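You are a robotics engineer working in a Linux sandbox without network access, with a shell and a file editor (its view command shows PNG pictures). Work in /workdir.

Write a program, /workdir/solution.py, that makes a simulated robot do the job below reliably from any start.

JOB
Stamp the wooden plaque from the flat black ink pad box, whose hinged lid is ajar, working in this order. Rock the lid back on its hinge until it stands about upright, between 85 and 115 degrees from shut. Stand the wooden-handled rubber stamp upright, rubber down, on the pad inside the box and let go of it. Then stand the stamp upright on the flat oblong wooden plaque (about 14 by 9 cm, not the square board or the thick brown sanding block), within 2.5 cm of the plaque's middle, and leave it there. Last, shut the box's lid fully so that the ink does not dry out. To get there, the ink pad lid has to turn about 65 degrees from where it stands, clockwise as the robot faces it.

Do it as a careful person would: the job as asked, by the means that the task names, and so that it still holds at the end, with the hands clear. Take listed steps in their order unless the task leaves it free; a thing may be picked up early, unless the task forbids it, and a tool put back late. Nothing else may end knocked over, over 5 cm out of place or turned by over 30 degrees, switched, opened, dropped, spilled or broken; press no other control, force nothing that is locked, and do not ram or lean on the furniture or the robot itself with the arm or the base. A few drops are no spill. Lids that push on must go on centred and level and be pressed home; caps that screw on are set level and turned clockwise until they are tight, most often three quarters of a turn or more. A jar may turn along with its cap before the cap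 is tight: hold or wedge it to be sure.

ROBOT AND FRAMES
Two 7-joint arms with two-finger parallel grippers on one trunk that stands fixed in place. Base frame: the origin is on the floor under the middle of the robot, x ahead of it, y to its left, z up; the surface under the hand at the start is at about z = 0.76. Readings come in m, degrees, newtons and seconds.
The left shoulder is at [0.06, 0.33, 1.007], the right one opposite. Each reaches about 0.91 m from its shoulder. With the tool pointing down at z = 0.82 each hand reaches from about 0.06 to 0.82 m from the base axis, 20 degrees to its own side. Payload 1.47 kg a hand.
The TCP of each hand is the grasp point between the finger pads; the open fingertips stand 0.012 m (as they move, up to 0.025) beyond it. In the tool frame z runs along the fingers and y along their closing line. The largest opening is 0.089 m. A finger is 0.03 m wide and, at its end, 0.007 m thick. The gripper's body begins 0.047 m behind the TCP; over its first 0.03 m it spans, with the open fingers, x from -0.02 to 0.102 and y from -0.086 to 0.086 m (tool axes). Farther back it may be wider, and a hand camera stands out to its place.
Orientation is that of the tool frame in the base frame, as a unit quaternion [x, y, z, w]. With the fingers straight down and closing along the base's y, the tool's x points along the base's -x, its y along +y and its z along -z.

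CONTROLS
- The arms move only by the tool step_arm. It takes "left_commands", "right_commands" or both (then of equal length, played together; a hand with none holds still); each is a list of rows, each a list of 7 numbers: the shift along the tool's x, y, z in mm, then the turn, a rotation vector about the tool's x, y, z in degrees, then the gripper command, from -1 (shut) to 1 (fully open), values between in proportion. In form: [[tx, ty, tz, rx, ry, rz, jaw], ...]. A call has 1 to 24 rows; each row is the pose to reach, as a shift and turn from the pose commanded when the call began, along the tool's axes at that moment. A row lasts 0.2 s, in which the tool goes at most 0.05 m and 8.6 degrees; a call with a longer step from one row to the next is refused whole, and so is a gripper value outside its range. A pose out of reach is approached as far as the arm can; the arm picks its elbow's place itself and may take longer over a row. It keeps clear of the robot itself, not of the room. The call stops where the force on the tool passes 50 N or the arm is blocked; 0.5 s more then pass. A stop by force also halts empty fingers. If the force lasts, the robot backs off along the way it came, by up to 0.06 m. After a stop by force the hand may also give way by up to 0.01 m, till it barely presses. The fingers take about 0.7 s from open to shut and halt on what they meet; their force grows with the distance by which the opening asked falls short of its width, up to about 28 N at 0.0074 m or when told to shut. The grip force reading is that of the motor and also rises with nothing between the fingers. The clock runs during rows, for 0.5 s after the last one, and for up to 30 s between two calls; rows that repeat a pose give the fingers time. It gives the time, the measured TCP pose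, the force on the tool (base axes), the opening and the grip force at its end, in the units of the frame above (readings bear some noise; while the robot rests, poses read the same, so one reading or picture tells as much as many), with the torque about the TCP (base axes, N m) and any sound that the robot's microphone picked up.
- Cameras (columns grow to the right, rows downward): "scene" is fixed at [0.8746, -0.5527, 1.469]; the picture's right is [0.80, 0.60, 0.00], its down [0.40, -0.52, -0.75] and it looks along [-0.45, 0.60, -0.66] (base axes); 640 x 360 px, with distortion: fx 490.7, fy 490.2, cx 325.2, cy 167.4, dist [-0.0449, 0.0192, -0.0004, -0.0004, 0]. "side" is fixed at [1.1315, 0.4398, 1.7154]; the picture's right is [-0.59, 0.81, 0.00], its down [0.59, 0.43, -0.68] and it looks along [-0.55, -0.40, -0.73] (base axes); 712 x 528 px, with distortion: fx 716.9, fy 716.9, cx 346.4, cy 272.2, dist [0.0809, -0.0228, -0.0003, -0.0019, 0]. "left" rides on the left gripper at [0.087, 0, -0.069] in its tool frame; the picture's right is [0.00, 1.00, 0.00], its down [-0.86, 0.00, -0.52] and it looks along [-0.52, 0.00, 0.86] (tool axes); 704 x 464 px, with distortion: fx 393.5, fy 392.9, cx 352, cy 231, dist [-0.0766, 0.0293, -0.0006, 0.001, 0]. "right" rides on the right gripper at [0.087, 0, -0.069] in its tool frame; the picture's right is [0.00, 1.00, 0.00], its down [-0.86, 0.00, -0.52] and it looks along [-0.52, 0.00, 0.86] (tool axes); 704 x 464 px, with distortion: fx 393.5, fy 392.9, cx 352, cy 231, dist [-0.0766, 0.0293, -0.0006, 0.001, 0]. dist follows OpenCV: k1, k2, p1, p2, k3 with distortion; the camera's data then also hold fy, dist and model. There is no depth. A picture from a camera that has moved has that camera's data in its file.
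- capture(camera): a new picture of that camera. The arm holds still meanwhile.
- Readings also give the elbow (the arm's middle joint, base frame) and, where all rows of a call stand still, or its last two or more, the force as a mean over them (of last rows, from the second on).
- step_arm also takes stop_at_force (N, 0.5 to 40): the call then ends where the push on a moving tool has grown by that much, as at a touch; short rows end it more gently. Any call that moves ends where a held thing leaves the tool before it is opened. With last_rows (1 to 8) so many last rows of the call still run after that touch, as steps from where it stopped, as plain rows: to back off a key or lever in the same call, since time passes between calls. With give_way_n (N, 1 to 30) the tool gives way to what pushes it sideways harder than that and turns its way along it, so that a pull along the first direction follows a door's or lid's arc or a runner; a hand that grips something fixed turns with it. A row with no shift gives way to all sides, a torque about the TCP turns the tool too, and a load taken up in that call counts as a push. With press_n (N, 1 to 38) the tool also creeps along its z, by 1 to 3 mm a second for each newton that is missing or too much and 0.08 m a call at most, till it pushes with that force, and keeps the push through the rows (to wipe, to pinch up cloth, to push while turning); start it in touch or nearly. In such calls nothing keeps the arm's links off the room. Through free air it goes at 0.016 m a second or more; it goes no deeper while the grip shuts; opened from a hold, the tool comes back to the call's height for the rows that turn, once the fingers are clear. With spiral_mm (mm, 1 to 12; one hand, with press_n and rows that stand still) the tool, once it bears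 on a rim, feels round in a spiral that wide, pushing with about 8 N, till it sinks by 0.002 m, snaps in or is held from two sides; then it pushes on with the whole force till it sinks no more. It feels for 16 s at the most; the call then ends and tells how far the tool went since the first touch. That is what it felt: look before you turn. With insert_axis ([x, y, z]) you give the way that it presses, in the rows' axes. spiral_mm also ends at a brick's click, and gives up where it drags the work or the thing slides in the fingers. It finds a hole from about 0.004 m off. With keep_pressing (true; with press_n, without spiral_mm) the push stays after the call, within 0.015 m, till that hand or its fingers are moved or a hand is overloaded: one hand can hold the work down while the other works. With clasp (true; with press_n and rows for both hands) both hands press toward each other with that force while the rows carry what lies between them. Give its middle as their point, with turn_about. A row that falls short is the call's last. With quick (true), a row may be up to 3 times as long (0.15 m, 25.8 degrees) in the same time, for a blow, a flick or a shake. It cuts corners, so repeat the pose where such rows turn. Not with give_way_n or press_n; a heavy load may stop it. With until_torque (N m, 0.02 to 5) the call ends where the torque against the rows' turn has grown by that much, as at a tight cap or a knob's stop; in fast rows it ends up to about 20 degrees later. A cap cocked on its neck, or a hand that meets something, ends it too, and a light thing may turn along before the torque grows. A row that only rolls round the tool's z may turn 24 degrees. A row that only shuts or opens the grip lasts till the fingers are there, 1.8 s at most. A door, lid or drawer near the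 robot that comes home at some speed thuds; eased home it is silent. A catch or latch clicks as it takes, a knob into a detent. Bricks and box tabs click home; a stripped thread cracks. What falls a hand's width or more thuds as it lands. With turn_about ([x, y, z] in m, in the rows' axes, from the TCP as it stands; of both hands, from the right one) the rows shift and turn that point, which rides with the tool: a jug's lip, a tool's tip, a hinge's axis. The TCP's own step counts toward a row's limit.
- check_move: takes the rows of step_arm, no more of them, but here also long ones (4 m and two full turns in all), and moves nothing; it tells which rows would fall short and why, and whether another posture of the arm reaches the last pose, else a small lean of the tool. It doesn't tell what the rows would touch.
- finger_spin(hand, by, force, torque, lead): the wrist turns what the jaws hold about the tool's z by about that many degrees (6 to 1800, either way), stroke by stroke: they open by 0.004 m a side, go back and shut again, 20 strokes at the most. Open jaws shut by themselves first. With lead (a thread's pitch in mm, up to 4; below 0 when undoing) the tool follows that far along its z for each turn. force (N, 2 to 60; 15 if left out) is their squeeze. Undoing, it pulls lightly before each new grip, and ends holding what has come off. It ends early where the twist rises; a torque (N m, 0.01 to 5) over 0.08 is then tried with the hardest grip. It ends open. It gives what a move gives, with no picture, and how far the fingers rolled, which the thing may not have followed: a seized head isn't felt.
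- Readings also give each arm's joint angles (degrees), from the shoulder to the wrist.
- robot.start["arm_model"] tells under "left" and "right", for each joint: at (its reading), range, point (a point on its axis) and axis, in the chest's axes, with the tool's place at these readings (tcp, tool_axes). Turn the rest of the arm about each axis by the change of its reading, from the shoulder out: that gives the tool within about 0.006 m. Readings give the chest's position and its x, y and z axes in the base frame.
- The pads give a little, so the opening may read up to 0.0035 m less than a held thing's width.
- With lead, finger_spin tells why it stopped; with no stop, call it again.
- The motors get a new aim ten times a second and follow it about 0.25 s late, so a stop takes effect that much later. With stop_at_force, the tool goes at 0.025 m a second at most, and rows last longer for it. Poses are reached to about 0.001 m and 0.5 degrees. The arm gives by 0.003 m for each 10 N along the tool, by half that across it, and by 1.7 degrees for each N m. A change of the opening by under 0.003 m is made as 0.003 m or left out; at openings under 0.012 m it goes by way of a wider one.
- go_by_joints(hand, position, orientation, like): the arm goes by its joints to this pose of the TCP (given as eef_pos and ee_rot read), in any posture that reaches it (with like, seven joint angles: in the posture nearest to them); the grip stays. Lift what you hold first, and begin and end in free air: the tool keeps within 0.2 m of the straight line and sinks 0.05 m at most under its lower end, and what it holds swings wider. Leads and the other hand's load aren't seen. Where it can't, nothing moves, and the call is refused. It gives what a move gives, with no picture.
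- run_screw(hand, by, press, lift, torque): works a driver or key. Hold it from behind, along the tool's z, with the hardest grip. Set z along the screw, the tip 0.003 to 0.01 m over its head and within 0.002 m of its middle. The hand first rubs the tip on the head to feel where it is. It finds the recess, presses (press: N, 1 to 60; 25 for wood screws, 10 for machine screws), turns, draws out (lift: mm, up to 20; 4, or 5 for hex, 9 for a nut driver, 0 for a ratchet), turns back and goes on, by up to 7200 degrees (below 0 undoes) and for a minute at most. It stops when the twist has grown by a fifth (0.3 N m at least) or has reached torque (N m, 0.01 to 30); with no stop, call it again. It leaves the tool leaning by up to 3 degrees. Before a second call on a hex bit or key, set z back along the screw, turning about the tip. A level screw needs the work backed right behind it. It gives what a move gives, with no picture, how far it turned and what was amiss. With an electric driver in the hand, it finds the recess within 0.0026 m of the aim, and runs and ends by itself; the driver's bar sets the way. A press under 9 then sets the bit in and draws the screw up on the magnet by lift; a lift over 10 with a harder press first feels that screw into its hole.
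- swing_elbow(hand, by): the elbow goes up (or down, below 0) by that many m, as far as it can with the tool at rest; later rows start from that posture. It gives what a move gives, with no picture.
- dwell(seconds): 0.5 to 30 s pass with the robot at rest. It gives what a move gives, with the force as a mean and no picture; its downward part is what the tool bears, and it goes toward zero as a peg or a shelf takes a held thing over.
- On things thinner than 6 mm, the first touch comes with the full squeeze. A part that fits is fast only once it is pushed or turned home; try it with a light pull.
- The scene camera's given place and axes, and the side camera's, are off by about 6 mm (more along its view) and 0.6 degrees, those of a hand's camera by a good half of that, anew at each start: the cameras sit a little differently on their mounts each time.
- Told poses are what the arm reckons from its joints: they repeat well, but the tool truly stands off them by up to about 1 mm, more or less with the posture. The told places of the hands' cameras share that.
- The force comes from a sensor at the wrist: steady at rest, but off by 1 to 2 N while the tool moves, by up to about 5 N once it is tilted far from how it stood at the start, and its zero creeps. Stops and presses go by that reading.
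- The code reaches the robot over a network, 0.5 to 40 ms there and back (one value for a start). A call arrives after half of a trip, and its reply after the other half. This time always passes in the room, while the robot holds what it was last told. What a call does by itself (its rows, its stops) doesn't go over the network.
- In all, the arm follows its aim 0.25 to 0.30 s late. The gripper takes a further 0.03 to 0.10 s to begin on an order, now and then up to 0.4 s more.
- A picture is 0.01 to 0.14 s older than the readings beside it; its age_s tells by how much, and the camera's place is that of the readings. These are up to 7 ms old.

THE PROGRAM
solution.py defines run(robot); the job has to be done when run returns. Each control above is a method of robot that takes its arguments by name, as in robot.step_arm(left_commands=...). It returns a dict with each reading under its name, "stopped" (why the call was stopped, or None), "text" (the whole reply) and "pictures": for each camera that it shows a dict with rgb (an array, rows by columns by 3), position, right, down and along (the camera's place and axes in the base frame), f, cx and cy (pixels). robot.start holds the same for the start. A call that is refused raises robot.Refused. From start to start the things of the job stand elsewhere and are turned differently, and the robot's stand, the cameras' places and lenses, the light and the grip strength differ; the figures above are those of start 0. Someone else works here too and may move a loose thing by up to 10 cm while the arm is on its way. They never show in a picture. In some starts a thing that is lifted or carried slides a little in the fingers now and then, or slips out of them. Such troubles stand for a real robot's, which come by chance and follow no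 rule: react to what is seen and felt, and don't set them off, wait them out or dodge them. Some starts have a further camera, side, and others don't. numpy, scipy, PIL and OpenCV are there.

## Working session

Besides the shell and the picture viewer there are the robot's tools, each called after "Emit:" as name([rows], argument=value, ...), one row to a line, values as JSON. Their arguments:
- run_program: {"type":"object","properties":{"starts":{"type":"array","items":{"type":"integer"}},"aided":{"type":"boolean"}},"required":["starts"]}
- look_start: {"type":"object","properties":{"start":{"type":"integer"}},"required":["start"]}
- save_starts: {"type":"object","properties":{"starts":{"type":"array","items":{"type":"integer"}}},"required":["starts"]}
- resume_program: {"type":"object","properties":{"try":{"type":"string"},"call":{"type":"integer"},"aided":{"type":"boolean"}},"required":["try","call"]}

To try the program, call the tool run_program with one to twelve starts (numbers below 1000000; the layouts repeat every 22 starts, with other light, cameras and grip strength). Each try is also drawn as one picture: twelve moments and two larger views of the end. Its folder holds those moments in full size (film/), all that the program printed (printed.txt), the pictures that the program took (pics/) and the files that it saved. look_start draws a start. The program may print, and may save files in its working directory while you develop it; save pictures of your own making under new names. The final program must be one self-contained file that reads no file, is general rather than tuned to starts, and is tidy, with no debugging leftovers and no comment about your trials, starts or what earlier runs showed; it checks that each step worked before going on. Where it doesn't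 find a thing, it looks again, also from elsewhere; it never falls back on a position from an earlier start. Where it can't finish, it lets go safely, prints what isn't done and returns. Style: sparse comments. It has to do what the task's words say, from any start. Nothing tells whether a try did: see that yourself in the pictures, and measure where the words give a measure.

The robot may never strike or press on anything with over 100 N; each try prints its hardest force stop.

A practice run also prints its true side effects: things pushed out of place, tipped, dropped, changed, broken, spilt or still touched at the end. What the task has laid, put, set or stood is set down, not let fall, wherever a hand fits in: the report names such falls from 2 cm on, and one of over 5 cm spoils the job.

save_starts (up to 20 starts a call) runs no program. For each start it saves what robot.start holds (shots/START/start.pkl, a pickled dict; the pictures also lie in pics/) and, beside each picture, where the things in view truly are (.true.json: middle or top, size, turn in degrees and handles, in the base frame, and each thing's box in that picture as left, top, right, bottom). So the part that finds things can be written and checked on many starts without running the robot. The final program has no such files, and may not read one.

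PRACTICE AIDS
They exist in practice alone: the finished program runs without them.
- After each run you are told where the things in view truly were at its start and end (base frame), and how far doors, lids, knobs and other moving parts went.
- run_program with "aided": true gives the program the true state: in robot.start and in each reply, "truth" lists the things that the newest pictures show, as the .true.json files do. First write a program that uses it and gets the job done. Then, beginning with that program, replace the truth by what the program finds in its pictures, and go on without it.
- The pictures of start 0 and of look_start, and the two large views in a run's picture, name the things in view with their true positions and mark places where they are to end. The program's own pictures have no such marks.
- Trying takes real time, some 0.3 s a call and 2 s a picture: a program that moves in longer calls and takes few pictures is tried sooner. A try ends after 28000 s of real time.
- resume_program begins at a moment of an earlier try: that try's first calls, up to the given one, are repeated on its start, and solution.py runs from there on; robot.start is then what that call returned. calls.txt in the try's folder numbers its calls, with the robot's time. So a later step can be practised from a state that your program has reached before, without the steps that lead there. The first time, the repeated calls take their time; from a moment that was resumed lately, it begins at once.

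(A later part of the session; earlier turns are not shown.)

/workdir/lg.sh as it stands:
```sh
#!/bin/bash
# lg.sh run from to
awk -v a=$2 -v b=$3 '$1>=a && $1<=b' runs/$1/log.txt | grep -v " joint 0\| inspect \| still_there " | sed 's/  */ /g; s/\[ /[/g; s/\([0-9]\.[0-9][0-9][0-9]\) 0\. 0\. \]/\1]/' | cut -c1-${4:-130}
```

Emit:
run_program(starts=[147,236,240,241,242,243,244,245,246,247], aided=true)

```text
start 147: the program ran to its end; ended at 460 s after 230 calls; force stops 0; side effects: none; picture: runs/016_start147/film.png
truly, at the start (base frame, m): ink pad lid middle [0.509, 0.092, 0.797], turned to 34.8 degrees (shut 0.0, open 180.0); rubber stamp middle [0.663, 0.17, 0.794], turned -90.0 degrees; ink pad middle [0.517, 0.089, 0.767], turned 74.0 degrees; wooden plaque top [0.8, 0.02, 0.774], turned 0.0 degrees; wooden plaque middle [0.8, 0.02, 0.767], turned 0.0 degrees; small wooden block middle [0.75, 0.14, 0.765], turned -12.0 degrees; wooden slat middle [0.6, 0.619, 0.773], turned 101.0 degrees; candle holder middle [0.749, 0.573, 0.822], turned 0.0 degrees; stir stick middle [0.788, -0.328, 0.761], turned 14.0 degrees; adhesive tube cap middle [0.487, 0.647, 0.779], turned -9.0 degrees; small wooden block middle [0.755, 0.245, 0.765], turned 80.0 degrees; paint brush middle [0.55, -0.45, 0.767], turned 0.0 degrees; small wooden block middle [0.788, 0.175, 0.765], turned 8.0 degrees; lid middle [0.945, -0.17, 0.832], turned -90.0 degrees; small wooden block middle [0.845, 0.135, 0.765], turned 30.0 degrees; round glass plate middle [0.751, 0.57, 0.762], turned 0.0 degrees
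truly, at the end (base frame, m): ink pad lid middle [0.516, 0.089, 0.777], turned to -0.0 degrees (shut 0.0, open 180.0); rubber stamp middle [0.799, 0.02, 0.808], turned -120.0 degrees; ink pad middle [0.515, 0.089, 0.767], turned 74.0 degrees; wooden plaque top [0.8, 0.02, 0.774], turned 0.0 degrees; adhesive tube cap middle [0.487, 0.647, 0.779], turned -9.0 degrees; square base board middle [0.55, -0.55, 0.766], turned 0.0 degrees; paint brush middle [0.55, -0.45, 0.767], turned 0.0 degrees; wooden slat middle [0.6, 0.619, 0.773], turned 101.0 degrees; craft adhesive tube middle [0.496, 0.709, 0.771], turned -9.0 degrees; candle holder middle [0.749, 0.573, 0.822], turned 0.0 degrees; round glass plate middle [0.751, 0.57, 0.762], turned 0.0 degrees; spring clamp middle [0.782, -0.504, 0.773], turned 21.0 degrees
truly, parts that move: ink pad lid turns from 0 (shut) to 180 (open) degrees: 34.8 at the start, -0 to 97.2 on the way, -0 at the end; battery candle button slides from 0 (shut) to 3 (open) mm: -0 at the start, -0 to -0 on the way, -0 at the end
calls 230 pics 49 sim 460 cpu 179 ['66:KNOCKED [0.631, 0.055, 0.775] 93', '66:knocked']

start 236: the program ran to its end; ended at 664 s after 399 calls; force stops 0; side effects: none; picture: runs/016_start236/film.png
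truly, at the start (base frame, m): ink pad lid middle [0.627, -0.028, 0.797], turned to 34.8 degrees (shut 0.0, open 180.0); rubber stamp middle [0.667, 0.184, 0.794], turned -90.0 degrees; ink pad middle [0.626, -0.02, 0.767], turned -173.0 degrees; wooden plaque top [0.8, 0.02, 0.774], turned 0.0 degrees; paint brush middle [0.55, -0.45, 0.767], turned 0.0 degrees; stir stick middle [0.788, -0.328, 0.761], turned 14.0 degrees; index card middle [0.785, -0.406, 0.76], turned 0.0 degrees; square base board middle [0.55, -0.55, 0.766], turned 0.0 degrees; spring clamp middle [0.782, -0.504, 0.773], turned 21.0 degrees; lid middle [0.945, -0.17, 0.832], turned -90.0 degrees; wooden plaque middle [0.8, 0.02, 0.767], turned 0.0 degrees; chalk paint jar middle [0.945, -0.17, 0.798], turned -90.0 degrees; paint cup middle [0.968, -0.275, 0.78], turned 0.0 degrees; sanding block middle [0.948, -0.035, 0.775], turned 64.0 degrees
truly, at the end (base frame, m): ink pad lid middle [0.626, -0.02, 0.777], turned to -0.0 degrees (shut 0.0, open 180.0); rubber stamp middle [0.799, 0.019, 0.808], turned -179.0 degrees; ink pad middle [0.626, -0.021, 0.767], turned -173.0 degrees; wooden plaque top [0.8, 0.02, 0.774], turned 0.0 degrees; adhesive tube cap middle [0.487, 0.647, 0.779], turned -9.0 degrees; square base board middle [0.55, -0.55, 0.766], turned 0.0 degrees; paint brush middle [0.55, -0.45, 0.767], turned 0.0 degrees; wooden slat middle [0.6, 0.619, 0.773], turned 101.0 degrees; craft adhesive tube middle [0.496, 0.709, 0.771], turned -9.0 degrees; candle holder middle [0.749, 0.573, 0.822], turned 0.0 degrees; round glass plate middle [0.751, 0.57, 0.762], turned 0.0 degrees
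truly, parts that move: ink pad lid turns from 0 (shut) to 180 (open) degrees: 34.8 at the start, -0 to 99.3 on the way, -0 at the end; battery candle button slides from 0 (shut) to 3 (open) mm: -0 at the start, -0 to -0 on the way, -0 at the end
calls 399 pics 89 sim 664 cpu 181 ['94:KNOCKED [0.755, 0.077, 0.783] 114', '94:knocked', '133:the stamp is not in the fingers', '201:the stamp is not in the fingers', '236:the fingers met something on their way to the stamp', '267:the fingers met something on their way to the stamp', '297:the fingers met something on their way to the stamp']

start 240: the program ran to its end; ended at 383 s after 198 calls; force stops 0; side effects: none; picture: runs/016_start240/film.png
truly, at the start (base frame, m): ink pad lid middle [0.722, -0.235, 0.797], turned to 34.8 degrees (shut 0.0, open 180.0); rubber stamp middle [0.552, 0.122, 0.794], turned -90.0 degrees; ink pad middle [0.72, -0.243, 0.767], turned -15.0 degrees; wooden plaque top [0.8, -0.03, 0.774], turned 0.0 degrees; paint brush middle [0.55, -0.5, 0.767], turned 0.0 degrees; small wooden block middle [0.75, 0.09, 0.765], turned -12.0 degrees; small wooden block middle [0.755, 0.195, 0.765], turned 80.0 degrees; square base board middle [0.55, -0.6, 0.766], turned 0.0 degrees; small wooden block middle [0.788, 0.125, 0.765], turned 8.0 degrees
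truly, at the end (base frame, m): ink pad lid middle [0.72, -0.244, 0.777], turned to -0.0 degrees (shut 0.0, open 180.0); rubber stamp middle [0.801, -0.03, 0.808], turned 15.0 degrees; ink pad middle [0.72, -0.242, 0.767], turned -15.0 degrees; wooden plaque top [0.8, -0.03, 0.774], turned 0.0 degrees; adhesive tube cap middle [0.487, 0.597, 0.779], turned -9.0 degrees; craft adhesive tube middle [0.496, 0.659, 0.771], turned -9.0 degrees; square base board middle [0.55, -0.6, 0.766], turned 0.0 degrees; paint brush middle [0.55, -0.5, 0.767], turned 0.0 degrees; wooden slat middle [0.6, 0.569, 0.773], turned 101.0 degrees; candle holder middle [0.749, 0.523, 0.822], turned 0.0 degrees; round glass plate middle [0.751, 0.52, 0.762], turned 0.0 degrees; spring clamp middle [0.782, -0.554, 0.773], turned 21.0 degrees; wooden slat middle [0.771, 0.687, 0.773], turned -5.0 degrees; wooden slat middle [0.785, 0.665, 0.773], turned -5.0 degrees; index card middle [0.785, -0.456, 0.76], turned 0.0 degrees
truly, parts that move: ink pad lid turns from 0 (shut) to 180 (open) degrees: 34.8 at the start, -0 to 98.8 on the way, -0 at the end; battery candle button slides from 0 (shut) to 3 (open) mm: -0 at the start, -0 to -0 on the way, -0 at the end
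calls 198 pics 41 sim 383 cpu 139 ['97:KNOCKED [0.751, -0.056, 0.789] 93', '97:knocked']

start 241: the program ran to its end; ended at 420 s after 239 calls; force stops 0; side effects: none; picture: runs/016_start241/film.png
truly, at the start (base frame, m): ink pad lid middle [0.543, 0.073, 0.797], turned to 34.8 degrees (shut 0.0, open 180.0); rubber stamp middle [0.515, 0.187, 0.794], turned -90.0 degrees; ink pad middle [0.544, 0.065, 0.767], turned 4.0 degrees; wooden plaque top [0.75, 0.02, 0.774], turned 0.0 degrees; wooden plaque middle [0.75, 0.02, 0.767], turned 0.0 degrees; paint brush middle [0.5, -0.45, 0.767], turned 0.0 degrees; stir stick middle [0.738, -0.328, 0.761], turned 14.0 degrees; small wooden block middle [0.7, 0.14, 0.765], turned -12.0 degrees; index card middle [0.735, -0.406, 0.76], turned 0.0 degrees; lid middle [0.895, -0.17, 0.832], turned -90.0 degrees; small wooden block middle [0.705, 0.245, 0.765], turned 80.0 degrees; small wooden block middle [0.738, 0.175, 0.765], turned 8.0 degrees; chalk paint jar middle [0.895, -0.17, 0.798], turned -90.0 degrees
truly, at the end (base frame, m): ink pad lid middle [0.544, 0.064, 0.777], turned to -0.0 degrees (shut 0.0, open 180.0); rubber stamp middle [0.751, 0.018, 0.808], turned -15.0 degrees; ink pad middle [0.544, 0.066, 0.767], turned 5.0 degrees; wooden plaque top [0.75, 0.019, 0.774], turned 0.0 degrees; adhesive tube cap middle [0.437, 0.647, 0.779], turned -9.0 degrees; square base board middle [0.5, -0.55, 0.766], turned 0.0 degrees; wooden slat middle [0.55, 0.619, 0.773], turned 101.0 degrees; paint brush middle [0.5, -0.45, 0.767], turned 0.0 degrees; craft adhesive tube middle [0.446, 0.709, 0.771], turned -9.0 degrees; candle holder middle [0.699, 0.573, 0.822], turned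 0.0 degrees; round glass plate middle [0.701, 0.57, 0.762], turned 0.0 degrees; spring clamp middle [0.732, -0.504, 0.773], turned 21.0 degrees; wooden slat middle [0.735, 0.715, 0.773], turned -5.0 degrees; wooden slat middle [0.721, 0.737, 0.773], turned -5.0 degrees; index card middle [0.735, -0.406, 0.76], turned 0.0 degrees
truly, parts that move: ink pad lid turns from 0 (shut) to 180 (open) degrees: 34.8 at the start, -0 to 98.2 on the way, -0 at the end; battery candle button slides from 0 (shut) to 3 (open) mm: -0 at the start, -0 to -0 on the way, -0 at the end
calls 239 pics 51 sim 420 cpu 135 ['94:KNOCKED [0.719, 0.094, 0.78] 105', '94:knocked', '130:the stamp could not be carried on']

start 242: the program ran to its end; ended at 723 s after 394 calls; force stops 0; side effects: none; picture: runs/016_start242/film.png
truly, at the start (base frame, m): ink pad lid middle [0.453, -0.165, 0.797], turned to 34.8 degrees (shut 0.0, open 180.0); rubber stamp middle [0.605, 0.152, 0.794], turned -90.0 degrees; ink pad middle [0.456, -0.157, 0.767], turned 161.0 degrees; wooden plaque top [0.75, 0.02, 0.774], turned 0.0 degrees; paint brush middle [0.5, -0.45, 0.767], turned 0.0 degrees; square base board middle [0.5, -0.55, 0.766], turned 0.0 degrees; small wooden block middle [0.7, 0.14, 0.765], turned -12.0 degrees; stir stick middle [0.738, -0.328, 0.761], turned 14.0 degrees; index card middle [0.735, -0.406, 0.76], turned 0.0 degrees; small wooden block middle [0.705, 0.245, 0.765], turned 80.0 degrees; small wooden block middle [0.738, 0.175, 0.765], turned 8.0 degrees; wooden plaque middle [0.75, 0.02, 0.767], turned 0.0 degrees; spring clamp middle [0.732, -0.504, 0.773], turned 21.0 degrees; small wooden block middle [0.795, 0.135, 0.765], turned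 30.0 degrees
truly, at the end (base frame, m): ink pad lid middle [0.456, -0.156, 0.777], turned to -0.0 degrees (shut 0.0, open 180.0); rubber stamp middle [0.75, 0.021, 0.808], turned -30.0 degrees; ink pad middle [0.455, -0.158, 0.767], turned 161.0 degrees; wooden plaque top [0.75, 0.02, 0.774], turned 0.0 degrees; square base board middle [0.5, -0.55, 0.766], turned 0.0 degrees; adhesive tube cap middle [0.437, 0.647, 0.779], turned -9.0 degrees; wooden slat middle [0.55, 0.619, 0.773], turned 101.0 degrees; paint brush middle [0.5, -0.45, 0.767], turned 0.0 degrees; craft adhesive tube middle [0.446, 0.709, 0.771], turned -9.0 degrees; candle holder middle [0.699, 0.573, 0.822], turned 0.0 degrees; round glass plate middle [0.701, 0.57, 0.762], turned 0.0 degrees; spring clamp middle [0.732, -0.504, 0.773], turned 21.0 degrees; pencil middle [0.75, -0.63, 0.764], turned 12.0 degrees; index card middle [0.735, -0.406, 0.76], turned 0.0 degrees; wooden slat middle [0.735, 0.715, 0.773], turned -5.0 degrees; wooden slat middle [0.721, 0.737, 0.773], turned -5.0 degrees
truly, parts that move: ink pad lid turns from 0 (shut) to 180 (open) degrees: 34.8 at the start, -0 to 99.6 on the way, -0 at the end; battery candle button slides from 0 (shut) to 3 (open) mm: -0 at the start, -0 to -0 on the way, -0 at the end
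calls 394 pics 80 sim 723 cpu 231 ['60:the stamp is not in the fingers', '167:KNOCKED [0.772, -0.055, 0.78] 105', '167:knocked', '213:the stamp is not in the fingers', '284:the stamp is not in the fingers']

start 243: the program ran to its end; ended at 528 s after 270 calls; force stops 0; side effects: none; picture: runs/016_start243/film.png
truly, at the start (base frame, m): ink pad lid middle [0.453, -0.328, 0.797], turned to 34.8 degrees (shut 0.0, open 180.0); rubber stamp middle [0.55, 0.177, 0.794], turned -90.0 degrees; ink pad middle [0.455, -0.32, 0.767], turned 168.0 degrees; wooden plaque top [0.75, 0.02, 0.774], turned 0.0 degrees; square base board middle [0.5, -0.55, 0.766], turned 0.0 degrees; paint brush middle [0.5, -0.45, 0.767], turned 0.0 degrees; wooden plaque middle [0.75, 0.02, 0.767], turned 0.0 degrees; small wooden block middle [0.7, 0.14, 0.765], turned -12.0 degrees; small wooden block middle [0.738, 0.175, 0.765], turned 8.0 degrees; spring clamp middle [0.732, -0.504, 0.773], turned 21.0 degrees; small wooden block middle [0.705, 0.245, 0.765], turned 80.0 degrees
truly, at the end (base frame, m): ink pad lid middle [0.47, -0.322, 0.777], turned to -0.0 degrees (shut 0.0, open 180.0); rubber stamp middle [0.75, 0.019, 0.808], turned -45.0 degrees; ink pad middle [0.47, -0.323, 0.767], turned 168.0 degrees; wooden plaque top [0.75, 0.02, 0.774], turned 0.0 degrees; adhesive tube cap middle [0.437, 0.647, 0.779], turned -9.0 degrees; square base board middle [0.5, -0.55, 0.766], turned 0.0 degrees; wooden slat middle [0.55, 0.619, 0.773], turned 101.0 degrees; paint brush middle [0.5, -0.45, 0.767], turned 0.0 degrees; craft adhesive tube middle [0.446, 0.709, 0.771], turned -9.0 degrees; candle holder middle [0.699, 0.573, 0.822], turned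 0.0 degrees; round glass plate middle [0.701, 0.57, 0.762], turned 0.0 degrees; spring clamp middle [0.732, -0.504, 0.773], turned 21.0 degrees; pencil middle [0.75, -0.63, 0.764], turned 12.0 degrees; index card middle [0.735, -0.406, 0.76], turned 0.0 degrees; wooden slat middle [0.735, 0.715, 0.773], turned -5.0 degrees; wooden slat middle [0.721, 0.737, 0.773], turned -5.0 degrees
truly, parts that move: ink pad lid turns from 0 (shut) to 180 (open) degrees: 34.8 at the start, -0 to 98.6 on the way, -0 at the end; battery candle button slides from 0 (shut) to 3 (open) mm: -0 at the start, -0 to -0 on the way, -0 at the end
calls 270 pics 53 sim 528 cpu 177 ['72:KNOCKED [0.458, -0.291, 0.783] 76', '72:knocked', '114:the stamp is no longer where it was']

start 244: the program ran to its end; ended at 460 s after 254 calls; force stops 0; side effects: none; picture: runs/016_start244/film.png
truly, at the start (base frame, m): ink pad lid middle [0.665, -0.317, 0.797], turned to 34.8 degrees (shut 0.0, open 180.0); rubber stamp middle [0.493, 0.058, 0.794], turned -90.0 degrees; ink pad middle [0.669, -0.324, 0.767], turned 33.0 degrees; wooden plaque top [0.7, -0.08, 0.774], turned 0.0 degrees; small wooden block middle [0.65, 0.04, 0.765], turned -12.0 degrees; small wooden block middle [0.688, 0.075, 0.765], turned 8.0 degrees; wooden plaque middle [0.7, -0.08, 0.767], turned 0.0 degrees; small wooden block middle [0.655, 0.145, 0.765], turned 80.0 degrees; paint brush middle [0.45, -0.55, 0.767], turned 0.0 degrees; small wooden block middle [0.745, 0.035, 0.765], turned 30.0 degrees; wooden finial middle [0.74, 0.14, 0.785], turned 0.0 degrees; stir stick middle [0.688, -0.428, 0.761], turned 14.0 degrees; index card middle [0.685, -0.506, 0.76], turned 0.0 degrees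; square base board middle [0.45, -0.65, 0.766], turned 0.0 degrees; battery candle button middle [0.826, 0.0, 0.778], slid to -0.0 (shut 0.0, open 0.003); battery candle middle [0.865, 0.0, 0.811], turned 0.0 degrees
truly, at the end (base frame, m): ink pad lid middle [0.668, -0.324, 0.777], turned to -0.0 degrees (shut 0.0, open 180.0); rubber stamp middle [0.703, -0.077, 0.808], turned -135.0 degrees; ink pad middle [0.667, -0.323, 0.767], turned 33.0 degrees; wooden plaque top [0.7, -0.08, 0.774], turned 0.0 degrees; adhesive tube cap middle [0.387, 0.547, 0.779], turned -9.0 degrees; paint brush middle [0.45, -0.55, 0.767], turned 0.0 degrees; wooden slat middle [0.5, 0.519, 0.773], turned 101.0 degrees; craft adhesive tube middle [0.396, 0.609, 0.771], turned -9.0 degrees; square base board middle [0.45, -0.65, 0.766], turned 0.0 degrees; candle holder middle [0.649, 0.473, 0.822], turned 0.0 degrees; round glass plate middle [0.651, 0.47, 0.762], turned 0.0 degrees; wooden slat middle [0.671, 0.637, 0.773], turned -5.0 degrees; spring clamp middle [0.682, -0.604, 0.773], turned 21.0 degrees; wooden slat middle [0.685, 0.615, 0.773], turned -5.0 degrees; index card middle [0.685, -0.506, 0.76], turned 0.0 degrees; stir stick middle [0.688, -0.428, 0.761], turned 14.0 degrees
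truly, parts that move: ink pad lid turns from 0 (shut) to 180 (open) degrees: 34.8 at the start, -0 to 97.8 on the way, -0 at the end; battery candle button slides from 0 (shut) to 3 (open) mm: -0 at the start, -0 to -0 on the way, -0 at the end
calls 254 pics 53 sim 460 cpu 150 ['59:the stamp is not in the fingers', '87:KNOCKED [0.46, -0.1, 0.775] 93', '87:knocked', '123:the stamp is not in the fingers']

start 245: the program ran to its end; ended at 709 s after 419 calls; force stops 0; side effects: stamp tipped; picture: runs/016_start245/film.png
truly, at the start (base frame, m): ink pad lid middle [0.428, -0.21, 0.797], turned to 34.8 degrees (shut 0.0, open 180.0); rubber stamp middle [0.445, 0.204, 0.794], turned -90.0 degrees; ink pad middle [0.43, -0.202, 0.767], turned 171.0 degrees; wooden plaque top [0.65, 0.07, 0.774], turned 0.0 degrees; paint brush middle [0.4, -0.4, 0.767], turned 0.0 degrees; wooden plaque middle [0.65, 0.07, 0.767], turned 0.0 degrees; square base board middle [0.4, -0.5, 0.766], turned 0.0 degrees; index card middle [0.635, -0.356, 0.76], turned 0.0 degrees; small wooden block middle [0.6, 0.19, 0.765], turned -12.0 degrees; stir stick middle [0.638, -0.278, 0.761], turned 14.0 degrees; spring clamp middle [0.632, -0.454, 0.773], turned 21.0 degrees; small wooden block middle [0.638, 0.225, 0.765], turned 8.0 degrees; small wooden block middle [0.695, 0.185, 0.765], turned 30.0 degrees; small wooden block middle [0.605, 0.295, 0.765], turned 80.0 degrees; wooden finial middle [0.69, 0.29, 0.785], turned 0.0 degrees; pencil middle [0.65, -0.58, 0.764], turned 12.0 degrees
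truly, at the end (base frame, m): ink pad lid middle [0.422, -0.248, 0.807], turned to 99.1 degrees (shut 0.0, open 180.0); rubber stamp middle [0.649, 0.145, 0.781], turned 0.0 degrees; ink pad middle [0.429, -0.203, 0.767], turned 171.0 degrees; wooden plaque top [0.65, 0.07, 0.774], turned 0.0 degrees; square base board middle [0.4, -0.5, 0.766], turned 0.0 degrees; wooden slat middle [0.45, 0.669, 0.773], turned 101.0 degrees; paint brush middle [0.4, -0.4, 0.767], turned 0.0 degrees; round glass plate middle [0.601, 0.62, 0.762], turned 0.0 degrees; spring clamp middle [0.632, -0.454, 0.773], turned 21.0 degrees; pencil middle [0.65, -0.58, 0.764], turned 12.0 degrees; index card middle [0.635, -0.356, 0.76], turned 0.0 degrees; wooden slat middle [0.741, 0.545, 0.773], turned 96.0 degrees; small wooden block middle [0.605, 0.295, 0.765], turned 80.0 degrees; stir stick middle [0.638, -0.278, 0.761], turned 14.0 degrees; wooden finial middle [0.69, 0.29, 0.785], turned 0.0 degrees
truly, parts that move: ink pad lid turns from 0 (shut) to 180 (open) degrees: 34.8 at the start, 34.8 to 99.1 on the way, 99.1 at the end; battery candle button slides from 0 (shut) to 3 (open) mm: -0 at the start, -0 to -0 on the way, -0 at the end
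Stopped: the fingers met something on their way to the stamp. Not done: stand the stamp on the plaque; shut the lid; make sure that the stamp still stands on the plaque.
calls 419 pics 86 sim 709 cpu 231 ['61:the stamp is not in the fingers', '162:KNOCKED [0.649, 0.145, 0.781] 108', '162:knocked', '203:the fingers met something on their way to the stamp', '242:the fingers met something on their way to the stamp', '285:the fingers met something on their way to the stamp', '328:the fingers met something on their way to the stamp', '371:the fingers met something on their way to the stamp', '415:the fingers met something on their way to the stamp']

start 246: the program ran to its end; ended at 719 s after 384 calls; force stops 0; side effects: none; picture: runs/016_start246/film.png
truly, at the start (base frame, m): ink pad lid middle [0.775, -0.158, 0.797], turned to 34.8 degrees (shut 0.0, open 180.0); rubber stamp middle [0.625, 0.194, 0.794], turned -90.0 degrees; ink pad middle [0.779, -0.151, 0.767], turned 147.0 degrees; wooden plaque top [0.8, 0.02, 0.774], turned 0.0 degrees; small wooden block middle [0.75, 0.14, 0.765], turned -12.0 degrees; paint brush middle [0.55, -0.45, 0.767], turned 0.0 degrees; small wooden block middle [0.755, 0.245, 0.765], turned 80.0 degrees; small wooden block middle [0.788, 0.175, 0.765], turned 8.0 degrees; wooden plaque middle [0.8, 0.02, 0.767], turned 0.0 degrees; square base board middle [0.55, -0.55, 0.766], turned 0.0 degrees; small wooden block middle [0.845, 0.135, 0.765], turned 30.0 degrees
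truly, at the end (base frame, m): ink pad lid middle [0.774, -0.156, 0.777], turned to -0.0 degrees (shut 0.0, open 180.0); rubber stamp middle [0.801, 0.02, 0.808], turned 165.0 degrees; ink pad middle [0.774, -0.157, 0.767], turned 148.0 degrees; wooden plaque top [0.8, 0.02, 0.774], turned 0.0 degrees; adhesive tube cap middle [0.487, 0.647, 0.779], turned -9.0 degrees; square base board middle [0.55, -0.55, 0.766], turned 0.0 degrees; paint brush middle [0.55, -0.45, 0.767], turned 0.0 degrees; wooden slat middle [0.6, 0.619, 0.773], turned 101.0 degrees; craft adhesive tube middle [0.496, 0.709, 0.771], turned -9.0 degrees; candle holder middle [0.749, 0.573, 0.822], turned 0.0 degrees; round glass plate middle [0.751, 0.57, 0.762], turned 0.0 degrees; spring clamp middle [0.782, -0.504, 0.773], turned 21.0 degrees
truly, parts that move: ink pad lid turns from 0 (shut) to 180 (open) degrees: 34.8 at the start, -0 to 94.1 on the way, -0 at the end; battery candle button slides from 0 (shut) to 3 (open) mm: -0 at the start, -0 to -0 on the way, -0 at the end
calls 384 pics 84 sim 718 cpu 223 ['60:the stamp is not in the fingers', '156:KNOCKED [0.861, 0.024, 0.787] 103', '156:knocked', '253:the fingers met something on their way to the stamp', '296:the stamp is not in the fingers']

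start 247: the program ran to its end; ended at 515 s after 268 calls; force stops 0; side effects: none; picture: runs/016_start247/film.png
truly, at the start (base frame, m): ink pad lid middle [0.635, -0.007, 0.797], turned to 34.8 degrees (shut 0.0, open 180.0); rubber stamp middle [0.645, 0.174, 0.794], turned -90.0 degrees; ink pad middle [0.627, -0.008, 0.767], turned -86.0 degrees; wooden plaque top [0.8, -0.03, 0.774], turned 0.0 degrees; paint brush middle [0.55, -0.5, 0.767], turned 0.0 degrees; stir stick middle [0.788, -0.378, 0.761], turned 14.0 degrees; small wooden block middle [0.75, 0.09, 0.765], turned -12.0 degrees; small wooden block middle [0.755, 0.195, 0.765], turned 80.0 degrees; square base board middle [0.55, -0.6, 0.766], turned 0.0 degrees; small wooden block middle [0.788, 0.125, 0.765], turned 8.0 degrees; index card middle [0.785, -0.456, 0.76], turned 0.0 degrees; wooden plaque middle [0.8, -0.03, 0.767], turned 0.0 degrees; wooden finial middle [0.84, 0.19, 0.785], turned 0.0 degrees
truly, at the end (base frame, m): ink pad lid middle [0.635, -0.081, 0.777], turned to -0.0 degrees (shut 0.0, open 180.0); rubber stamp middle [0.801, -0.031, 0.808], turned -135.0 degrees; ink pad middle [0.637, -0.081, 0.767], turned -82.0 degrees; wooden plaque top [0.8, -0.03, 0.774], turned 0.0 degrees; adhesive tube cap middle [0.487, 0.597, 0.779], turned -9.0 degrees; craft adhesive tube middle [0.496, 0.659, 0.771], turned -9.0 degrees; square base board middle [0.55, -0.6, 0.766], turned 0.0 degrees; paint brush middle [0.55, -0.5, 0.767], turned 0.0 degrees; wooden slat middle [0.6, 0.569, 0.773], turned 101.0 degrees; candle holder middle [0.749, 0.523, 0.822], turned 0.0 degrees; round glass plate middle [0.751, 0.52, 0.762], turned 0.0 degrees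; spring clamp middle [0.782, -0.554, 0.773], turned 21.0 degrees; index card middle [0.785, -0.456, 0.76], turned 0.0 degrees
truly, parts that move: ink pad lid turns from 0 (shut) to 180 (open) degrees: 34.8 at the start, -0 to 98.6 on the way, -0 at the end; battery candle button slides from 0 (shut) to 3 (open) mm: -0 at the start, -0 to -0 on the way, -0 at the end
calls 268 pics 55 sim 515 cpu 183 ['26:the ink pad box is no longer where it was', '79:the stamp is not in the fingers', '178:KNOCKED [0.774, -0.101, 0.801] 17', '178:knocked']
```

```bash
cd /workdir; for r in runs/01[356]_*; do grep -B2 -A1 "held thing left" $r/log.txt | grep -v "bring_over\|pic \|^--" | sed "s|^|${r:14} |; s/  */ /g; s/stopped stopped in//; s/the held thing left the tool; the comm[a-z]*//" | grep -v carried | cut -c1-100 | tr '\n' '|' | sed 's/|$/\n/'; done; ./lg.sh 016_start245 162 245 170 | grep -v "pic \|locate\|matches (\|agree" | uniq
```

```text
202 59 163 TILT 1 93 [0.599, 0.099, 0.775]|202 59 165  row 7 (right hand):  [0.654 0.066 0.86 ]
203 59 154 inspect Box[ 0.628 -0.008 0.76 183.947 97.148]~2mm|203 60 154 TILT 1 94 [0.546, -0.042, 0.78]|203 60 156  row 3 (left hand):  [ 0.628 -0.008 0.93 ]
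209 56 169 TILT 1 93 [0.526, 0.197, 0.775]|209 56 170  row 5 (left hand):  [0.548 0.19 0.859]
223 90 200 -> Plaque[0.649 0.071 0.76 0.255]~1mm|223 91 200 TILT 0 93 [0.457, -0.108, 0.775]|223 91 202  row 7 (left hand):  [ 0.439 -0.145 0.859]|223 92 208  row 23 (left hand): the force on the tool changed by as muc [ 0.439 -0.146 0.817]|223 146 282 -> Spot[ 0.54 -0.04 0.76][15.999 0.219]|223 148 285  row 15 (left hand):  [ 0.526 -0.052 0.86 ]
235 157 320 -> Plaque[ 0.799 0.021 0.76 180.104]~1mm|235 159 323  row 13 (left hand):  [0.798 0.021 0.859]
236 132 261 TILT 114 31 [0.688, 0.2, 0.827]|236 133 267 TILT 31 91 [0.683, 0.145, 0.776]|236 133 268  row 4 (left hand):  [0.677 0.206 0.865]|236 201 379 TILT 1 84 [0.747, 0.155, 0.779]|236 201 382  row 11 (left hand):  [0.773 0.049 0.859]
242 60 156 TILT 0 93 [0.45, -0.024, 0.775]|242 60 159  row 14 (left hand):  [ 0.484 -0.073 0.859]|242 211 417 -> Spot[ 0.62 -0.04 0.76][101.513 -15.326]|242 213 420  row 9 (left hand):  [ 0.709 -0.063 0.831]|242 284 534 TILT 1 113 [0.613, -0.027, 0.783]|242 284 536  row 7 (left hand):  [0.731 0.014 0.859]
244 57 143 agree 0.89 Stamp[ 0.493 0.058 0.761 90.104 -0. -0. ]~1mm|244 57 143 -> Stamp[ 0.493 0.058 0.76 90.104 0. 0. ]~0mm|244 59 146  row 5 (right hand):  [0.491 0.059 0.859]|244 77 168 -> Box[ 0.668 -0.323 0.76 302.767 97.772]~1mm|244 78 168 TILT 0 93 [0.46, -0.1, 0.775]|244 78 173  row 22 (right hand):  [ 0.51 -0.15 0.858]|244 87 187 KNOCKED {'name': 'rubber stamp', 'centre': [0.46, -0.1, 0.775], 'size': [0.06, 0.032, 0.0|244 121 247 -> Spot[ 0.46 -0.1 0.76][15.989 0.886]|244 123 251  row 18 (right hand):  [ 0.458 -0.099 0.861]
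245 61 146 TILT 0 93 [0.394, 0.081, 0.775]|245 61 149  row 8 (right hand):  [0.443 0.059 0.86 ]
246 60 162 TILT 0 93 [0.595, 0.085, 0.775]|246 60 165  row 9 (right hand):  [0.66 0.041 0.857]|246 296 576 TILT 93 0 [0.634, 0.161, 0.794]|246 296 579  row 11 (left hand):  [0.626 0.148 0.853]
247 79 184 TILT 0 93 [0.549, 0.089, 0.775]|247 79 187  row 8 (left hand):  [0.601 0.028 0.859]
162 330 TILT 103 108 [0.649, 0.145, 0.781]
162 331 KNOCKED {'name': 'rubber stamp', 'centre': [0.649, 0.145, 0.781], 'size': [0.06, 0.032, 0.068], 'yaw': 0.0, 'tilt': 108, 'foot_top_z': [0.755, 0.807]}
162 331 !! Setback knocked
162 331 clear_hands
163 332 stand_stamp_on Plaque
171 343 -> Plaque[0.65 0.07 0.76 179.99]~0mm
179 359 -> Stamp[0.65 0.112 0.791 179.837 107.907 0.359]~1mm,tilt 108/108
181 366 check left hand would fall short: row 14, 15, 16 (row 14: the arm would meet the other arm; short by 0.02 m and 2.0 degrees; no clear posture reaches the last pos
183 367 REFUSED go_by_joints it found no way there; nothing moved
186 372 -> Box[0.429 -0.202 0.76 80.967 98.835]~1mm
186 372 move_aside Stamp[0.65 0.112 0.791 179.837 107.907 0.359]~1mm,tilt 108/108 Plaque[0.65 0.07 0.76 179.99]~0mm
186 372 survey
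195 380 pick_up Stamp[0.65 0.112 0.791 179.837 107.907 0.359]~1mm,tilt 108/108 .
202 400 -> Stamp[0.65 0.113 0.792 179.854 107.907 0.359]~1mm,tilt 108/108
203 403 stopped stopped in row 14 (left hand): the force on the tool changed by as muc [0.651 0.178 0.796]
203 403 !! Setback the fingers met something on their way to the stamp
203 403 clear_hands
204 405 stand_stamp_on Plaque
208 410 -> Plaque[0.65 0.069 0.76 179.999]~1mm
212 412 -> Stamp[0.65 0.113 0.791 181.278 107.604 -1.254]~1mm,tilt 108/108
214 413 check left hand would fall short: row 7, 8, 9, 10, 11, 12 (row 7: the arm would meet the other arm; short by 0.019 m and 0.0 degrees; no clear posture reaches the
216 414 REFUSED go_by_joints it found no way there; nothing moved
217 414 check left hand would fall short: row 8, 9, 10, 11 (row 8: the arm would meet the other arm; short by 0.028 m and 2.0 degrees; another posture of the arm reaches 
218 419 by joints left
221 420 -> Box[0.429 -0.203 0.76 80.511 94.284]~7mm
221 420 move_aside Stamp[0.65 0.113 0.791 181.278 107.604 -1.254]~1mm,tilt 108/108 Plaque[0.65 0.069 0.76 179.999]~1mm
221 420 survey
230 428 pick_up Stamp[0.65 0.113 0.791 181.278 107.604 -1.254]~1mm,tilt 108/108 .
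235 444 check left hand would fall short: row 17, 18 (row 17: joint 1 at its end (1 is at the shoulder); short by 0.007 m and 4.0 degrees; another posture of the arm reac
237 450 by joints left
241 453 -> Stamp[0.65 0.113 0.792 180.799 107.604 -1.254]~2mm,tilt 108/108
242 457 stopped stopped in row 14 (left hand): the force on the tool changed by as muc [0.65 0.176 0.795]
242 457 !! Setback the fingers met something on their way to the stamp
242 457 clear_hands
243 458 stand_stamp_on Plaque
```

```bash
cd /workdir; f() { ./lg.sh $1 $2 $3 170 | grep -v "pic \|locate\|matches (\|agree\|check \|by joints\|REFUSED\|survey\|clear_h\|stand_st" | uniq; echo; }; f 016_start236 225 340 | grep -v "> Box\|> Plaq\|move_aside"; f 016_start246 245 256; f 016_start241 120 135; f 016_start243 104 160
```

```text
227 416 pick_up Stamp[0.738 0.122 0.775 166.407 84.168 -0.451]~1mm,tilt 84/84 .
235 432 -> Stamp[0.739 0.123 0.775 166.266 84.168 -0.451]~1mm,tilt 84/84
236 435 stopped stopped in row 14 (left hand): the force on the tool changed by as muc [0.753 0.182 0.796]
236 435 !! Setback the fingers met something on their way to the stamp
245 445 -> Stamp[0.739 0.122 0.776 166.516 84.351 -0.557]~0mm,tilt 84/84
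258 455 pick_up Stamp[0.739 0.122 0.776 166.516 84.351 -0.557]~0mm,tilt 84/84 .
266 470 -> Stamp[0.739 0.123 0.775 166.322 84.351 -0.557]~1mm,tilt 84/84
267 474 stopped stopped in row 15 (left hand): the force on the tool changed by as muc [0.753 0.182 0.796]
267 474 !! Setback the fingers met something on their way to the stamp
276 484 -> Stamp[0.739 0.122 0.776 166.428 84.422 -0.37 ]~0mm,tilt 84/84
289 494 pick_up Stamp[0.739 0.122 0.776 166.428 84.422 -0.37 ]~0mm,tilt 84/84 .
296 507 -> Stamp[0.739 0.123 0.775 166.224 84.422 -0.37 ]~1mm,tilt 84/84
297 511 stopped stopped in row 15 (left hand): the force on the tool changed by as muc [0.753 0.182 0.796]
297 511 !! Setback the fingers met something on their way to the stamp
306 522 -> Stamp[0.739 0.122 0.776 166.503 84.655 -0.487]~1mm,tilt 85/84
319 532 pick_up Stamp[0.739 0.122 0.776 166.503 84.655 -0.487]~1mm,tilt 85/84 .
326 545 -> Stamp[0.739 0.123 0.776 166.324 84.655 -0.487]~1mm,tilt 85/84
327 549 stopped stopped in row 15 (left hand): the force on the tool changed by as muc [0.752 0.182 0.796]
329 550 -> Stamp[0.739 0.123 0.776 166.239 84.655 -0.487]~1mm,tilt 85/84
331 553 carried left [0.752 0.182 0.838] lean 40 legs 1 opening 0.0269
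331 553 -> Spot[0.66 0.18 0.76][16. -0.138]
331 553 bring_over Spot[0.66 0.18 0.76][16. -0.138]
333 553 TILT 84 16 [0.66, 0.182, 0.835]
333 557 carried left [0.659 0.173 0.868] lean -31 legs 1 opening 0.0269
333 557 -> (Spot[0.66 0.18 0.76][16. -0.138] ([0.659 0.173 0.83 ] .))
333 557 set_down ([0.659 0.173 0.83 ] .)
334 558 carried left [0.658 0.172 0.867] lean -31 legs 1 opening 0.0269
336 565 stopped stopped in row 5 (left hand): the force on the tool changed by as much [0.659 0.172 0.83 ]
337 565 TILT 16 0 [0.659, 0.171, 0.794]
338 568 -> left

252 508 -> Stamp[0.605 0.037 0.778 149.193 92.712 -0.208]~2mm,tilt 93/93
253 511 stopped stopped in row 13 (left hand): the force on the tool changed by as muc [0.636 0.09 0.808]
253 511 !! Setback the fingers met something on their way to the stamp

126 253 -> Stamp[0.742 0.072 0.789 239.573 101.892 -22.356]~1mm,tilt 104/105
128 257 -> Stamp[0.743 0.072 0.788 240.081 101.892 -22.356]~1mm,tilt 104/105
130 260 carried left [0.695 0.116 0.829] lean 50 legs 1 opening 0.0277
130 260 !! Setback the stamp could not be carried on
133 265 stopped stopped in row 21 (left hand): the force on the tool changed by as muc [0.696 0.117 0.797]

105 236 pick_up Stamp[0.463 -0.259 0.776 348.61 76.714 0.743]~2mm,tilt 77/76 .
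112 254 -> Stamp[0.464 -0.258 0.775 349.07 76.714 0.743]~1mm,tilt 77/76
114 258 -> None
114 258 !! Setback the stamp is no longer where it was
115 260 open_lid
126 274 -> Box[0.454 -0.32 0.76 78.402 98.395]~2mm
134 287 -> Stamp[0.463 -0.259 0.777 347.883 77.278 2.361]~2mm,tilt 77/76
134 287 move_aside Stamp[0.463 -0.259 0.777 347.883 77.278 2.361]~2mm,tilt 77/76 Box[0.454 -0.32 0.76 78.402 98.395]~2mm
144 297 pick_up Stamp[0.463 -0.259 0.777 347.883 77.278 2.361]~2mm,tilt 77/76 .
151 314 -> Stamp[0.464 -0.257 0.775 348.424 77.278 2.361]~1mm,tilt 77/76
153 318 -> Stamp[0.464 -0.257 0.775 348.424 77.278 2.361]~1mm,tilt 77/77
154 318 MOVED ink pad [0.455, -0.321, 0.767] 168.0 [0.47, -0.324, 0.767] 168.0
155 321 carried right [0.454 -0.315 0.837] lean -10 legs 1 opening 0.0273
155 321 -> Spot[0.58 -0.34 0.76][15.993 0.733]
155 321 bring_over Spot[0.58 -0.34 0.76][15.993 0.733]
157 321 TILT 78 17 [0.583, -0.339, 0.833]
157 325 carried right [0.582 -0.335 0.865] lean 52 legs 1 opening 0.0273
157 325 -> (Spot[0.58 -0.34 0.76][15.993 0.733] ([0.582 -0.337 0.828] .))
157 325 set_down ([0.582 -0.337 0.828] .)
158 326 carried right [0.582 -0.337 0.866] lean 52 legs 1 opening 0.0273
160 333 stopped stopped in row 3 (right hand): the force on the tool changed by as muc [0.582 -0.337 0.829]
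```

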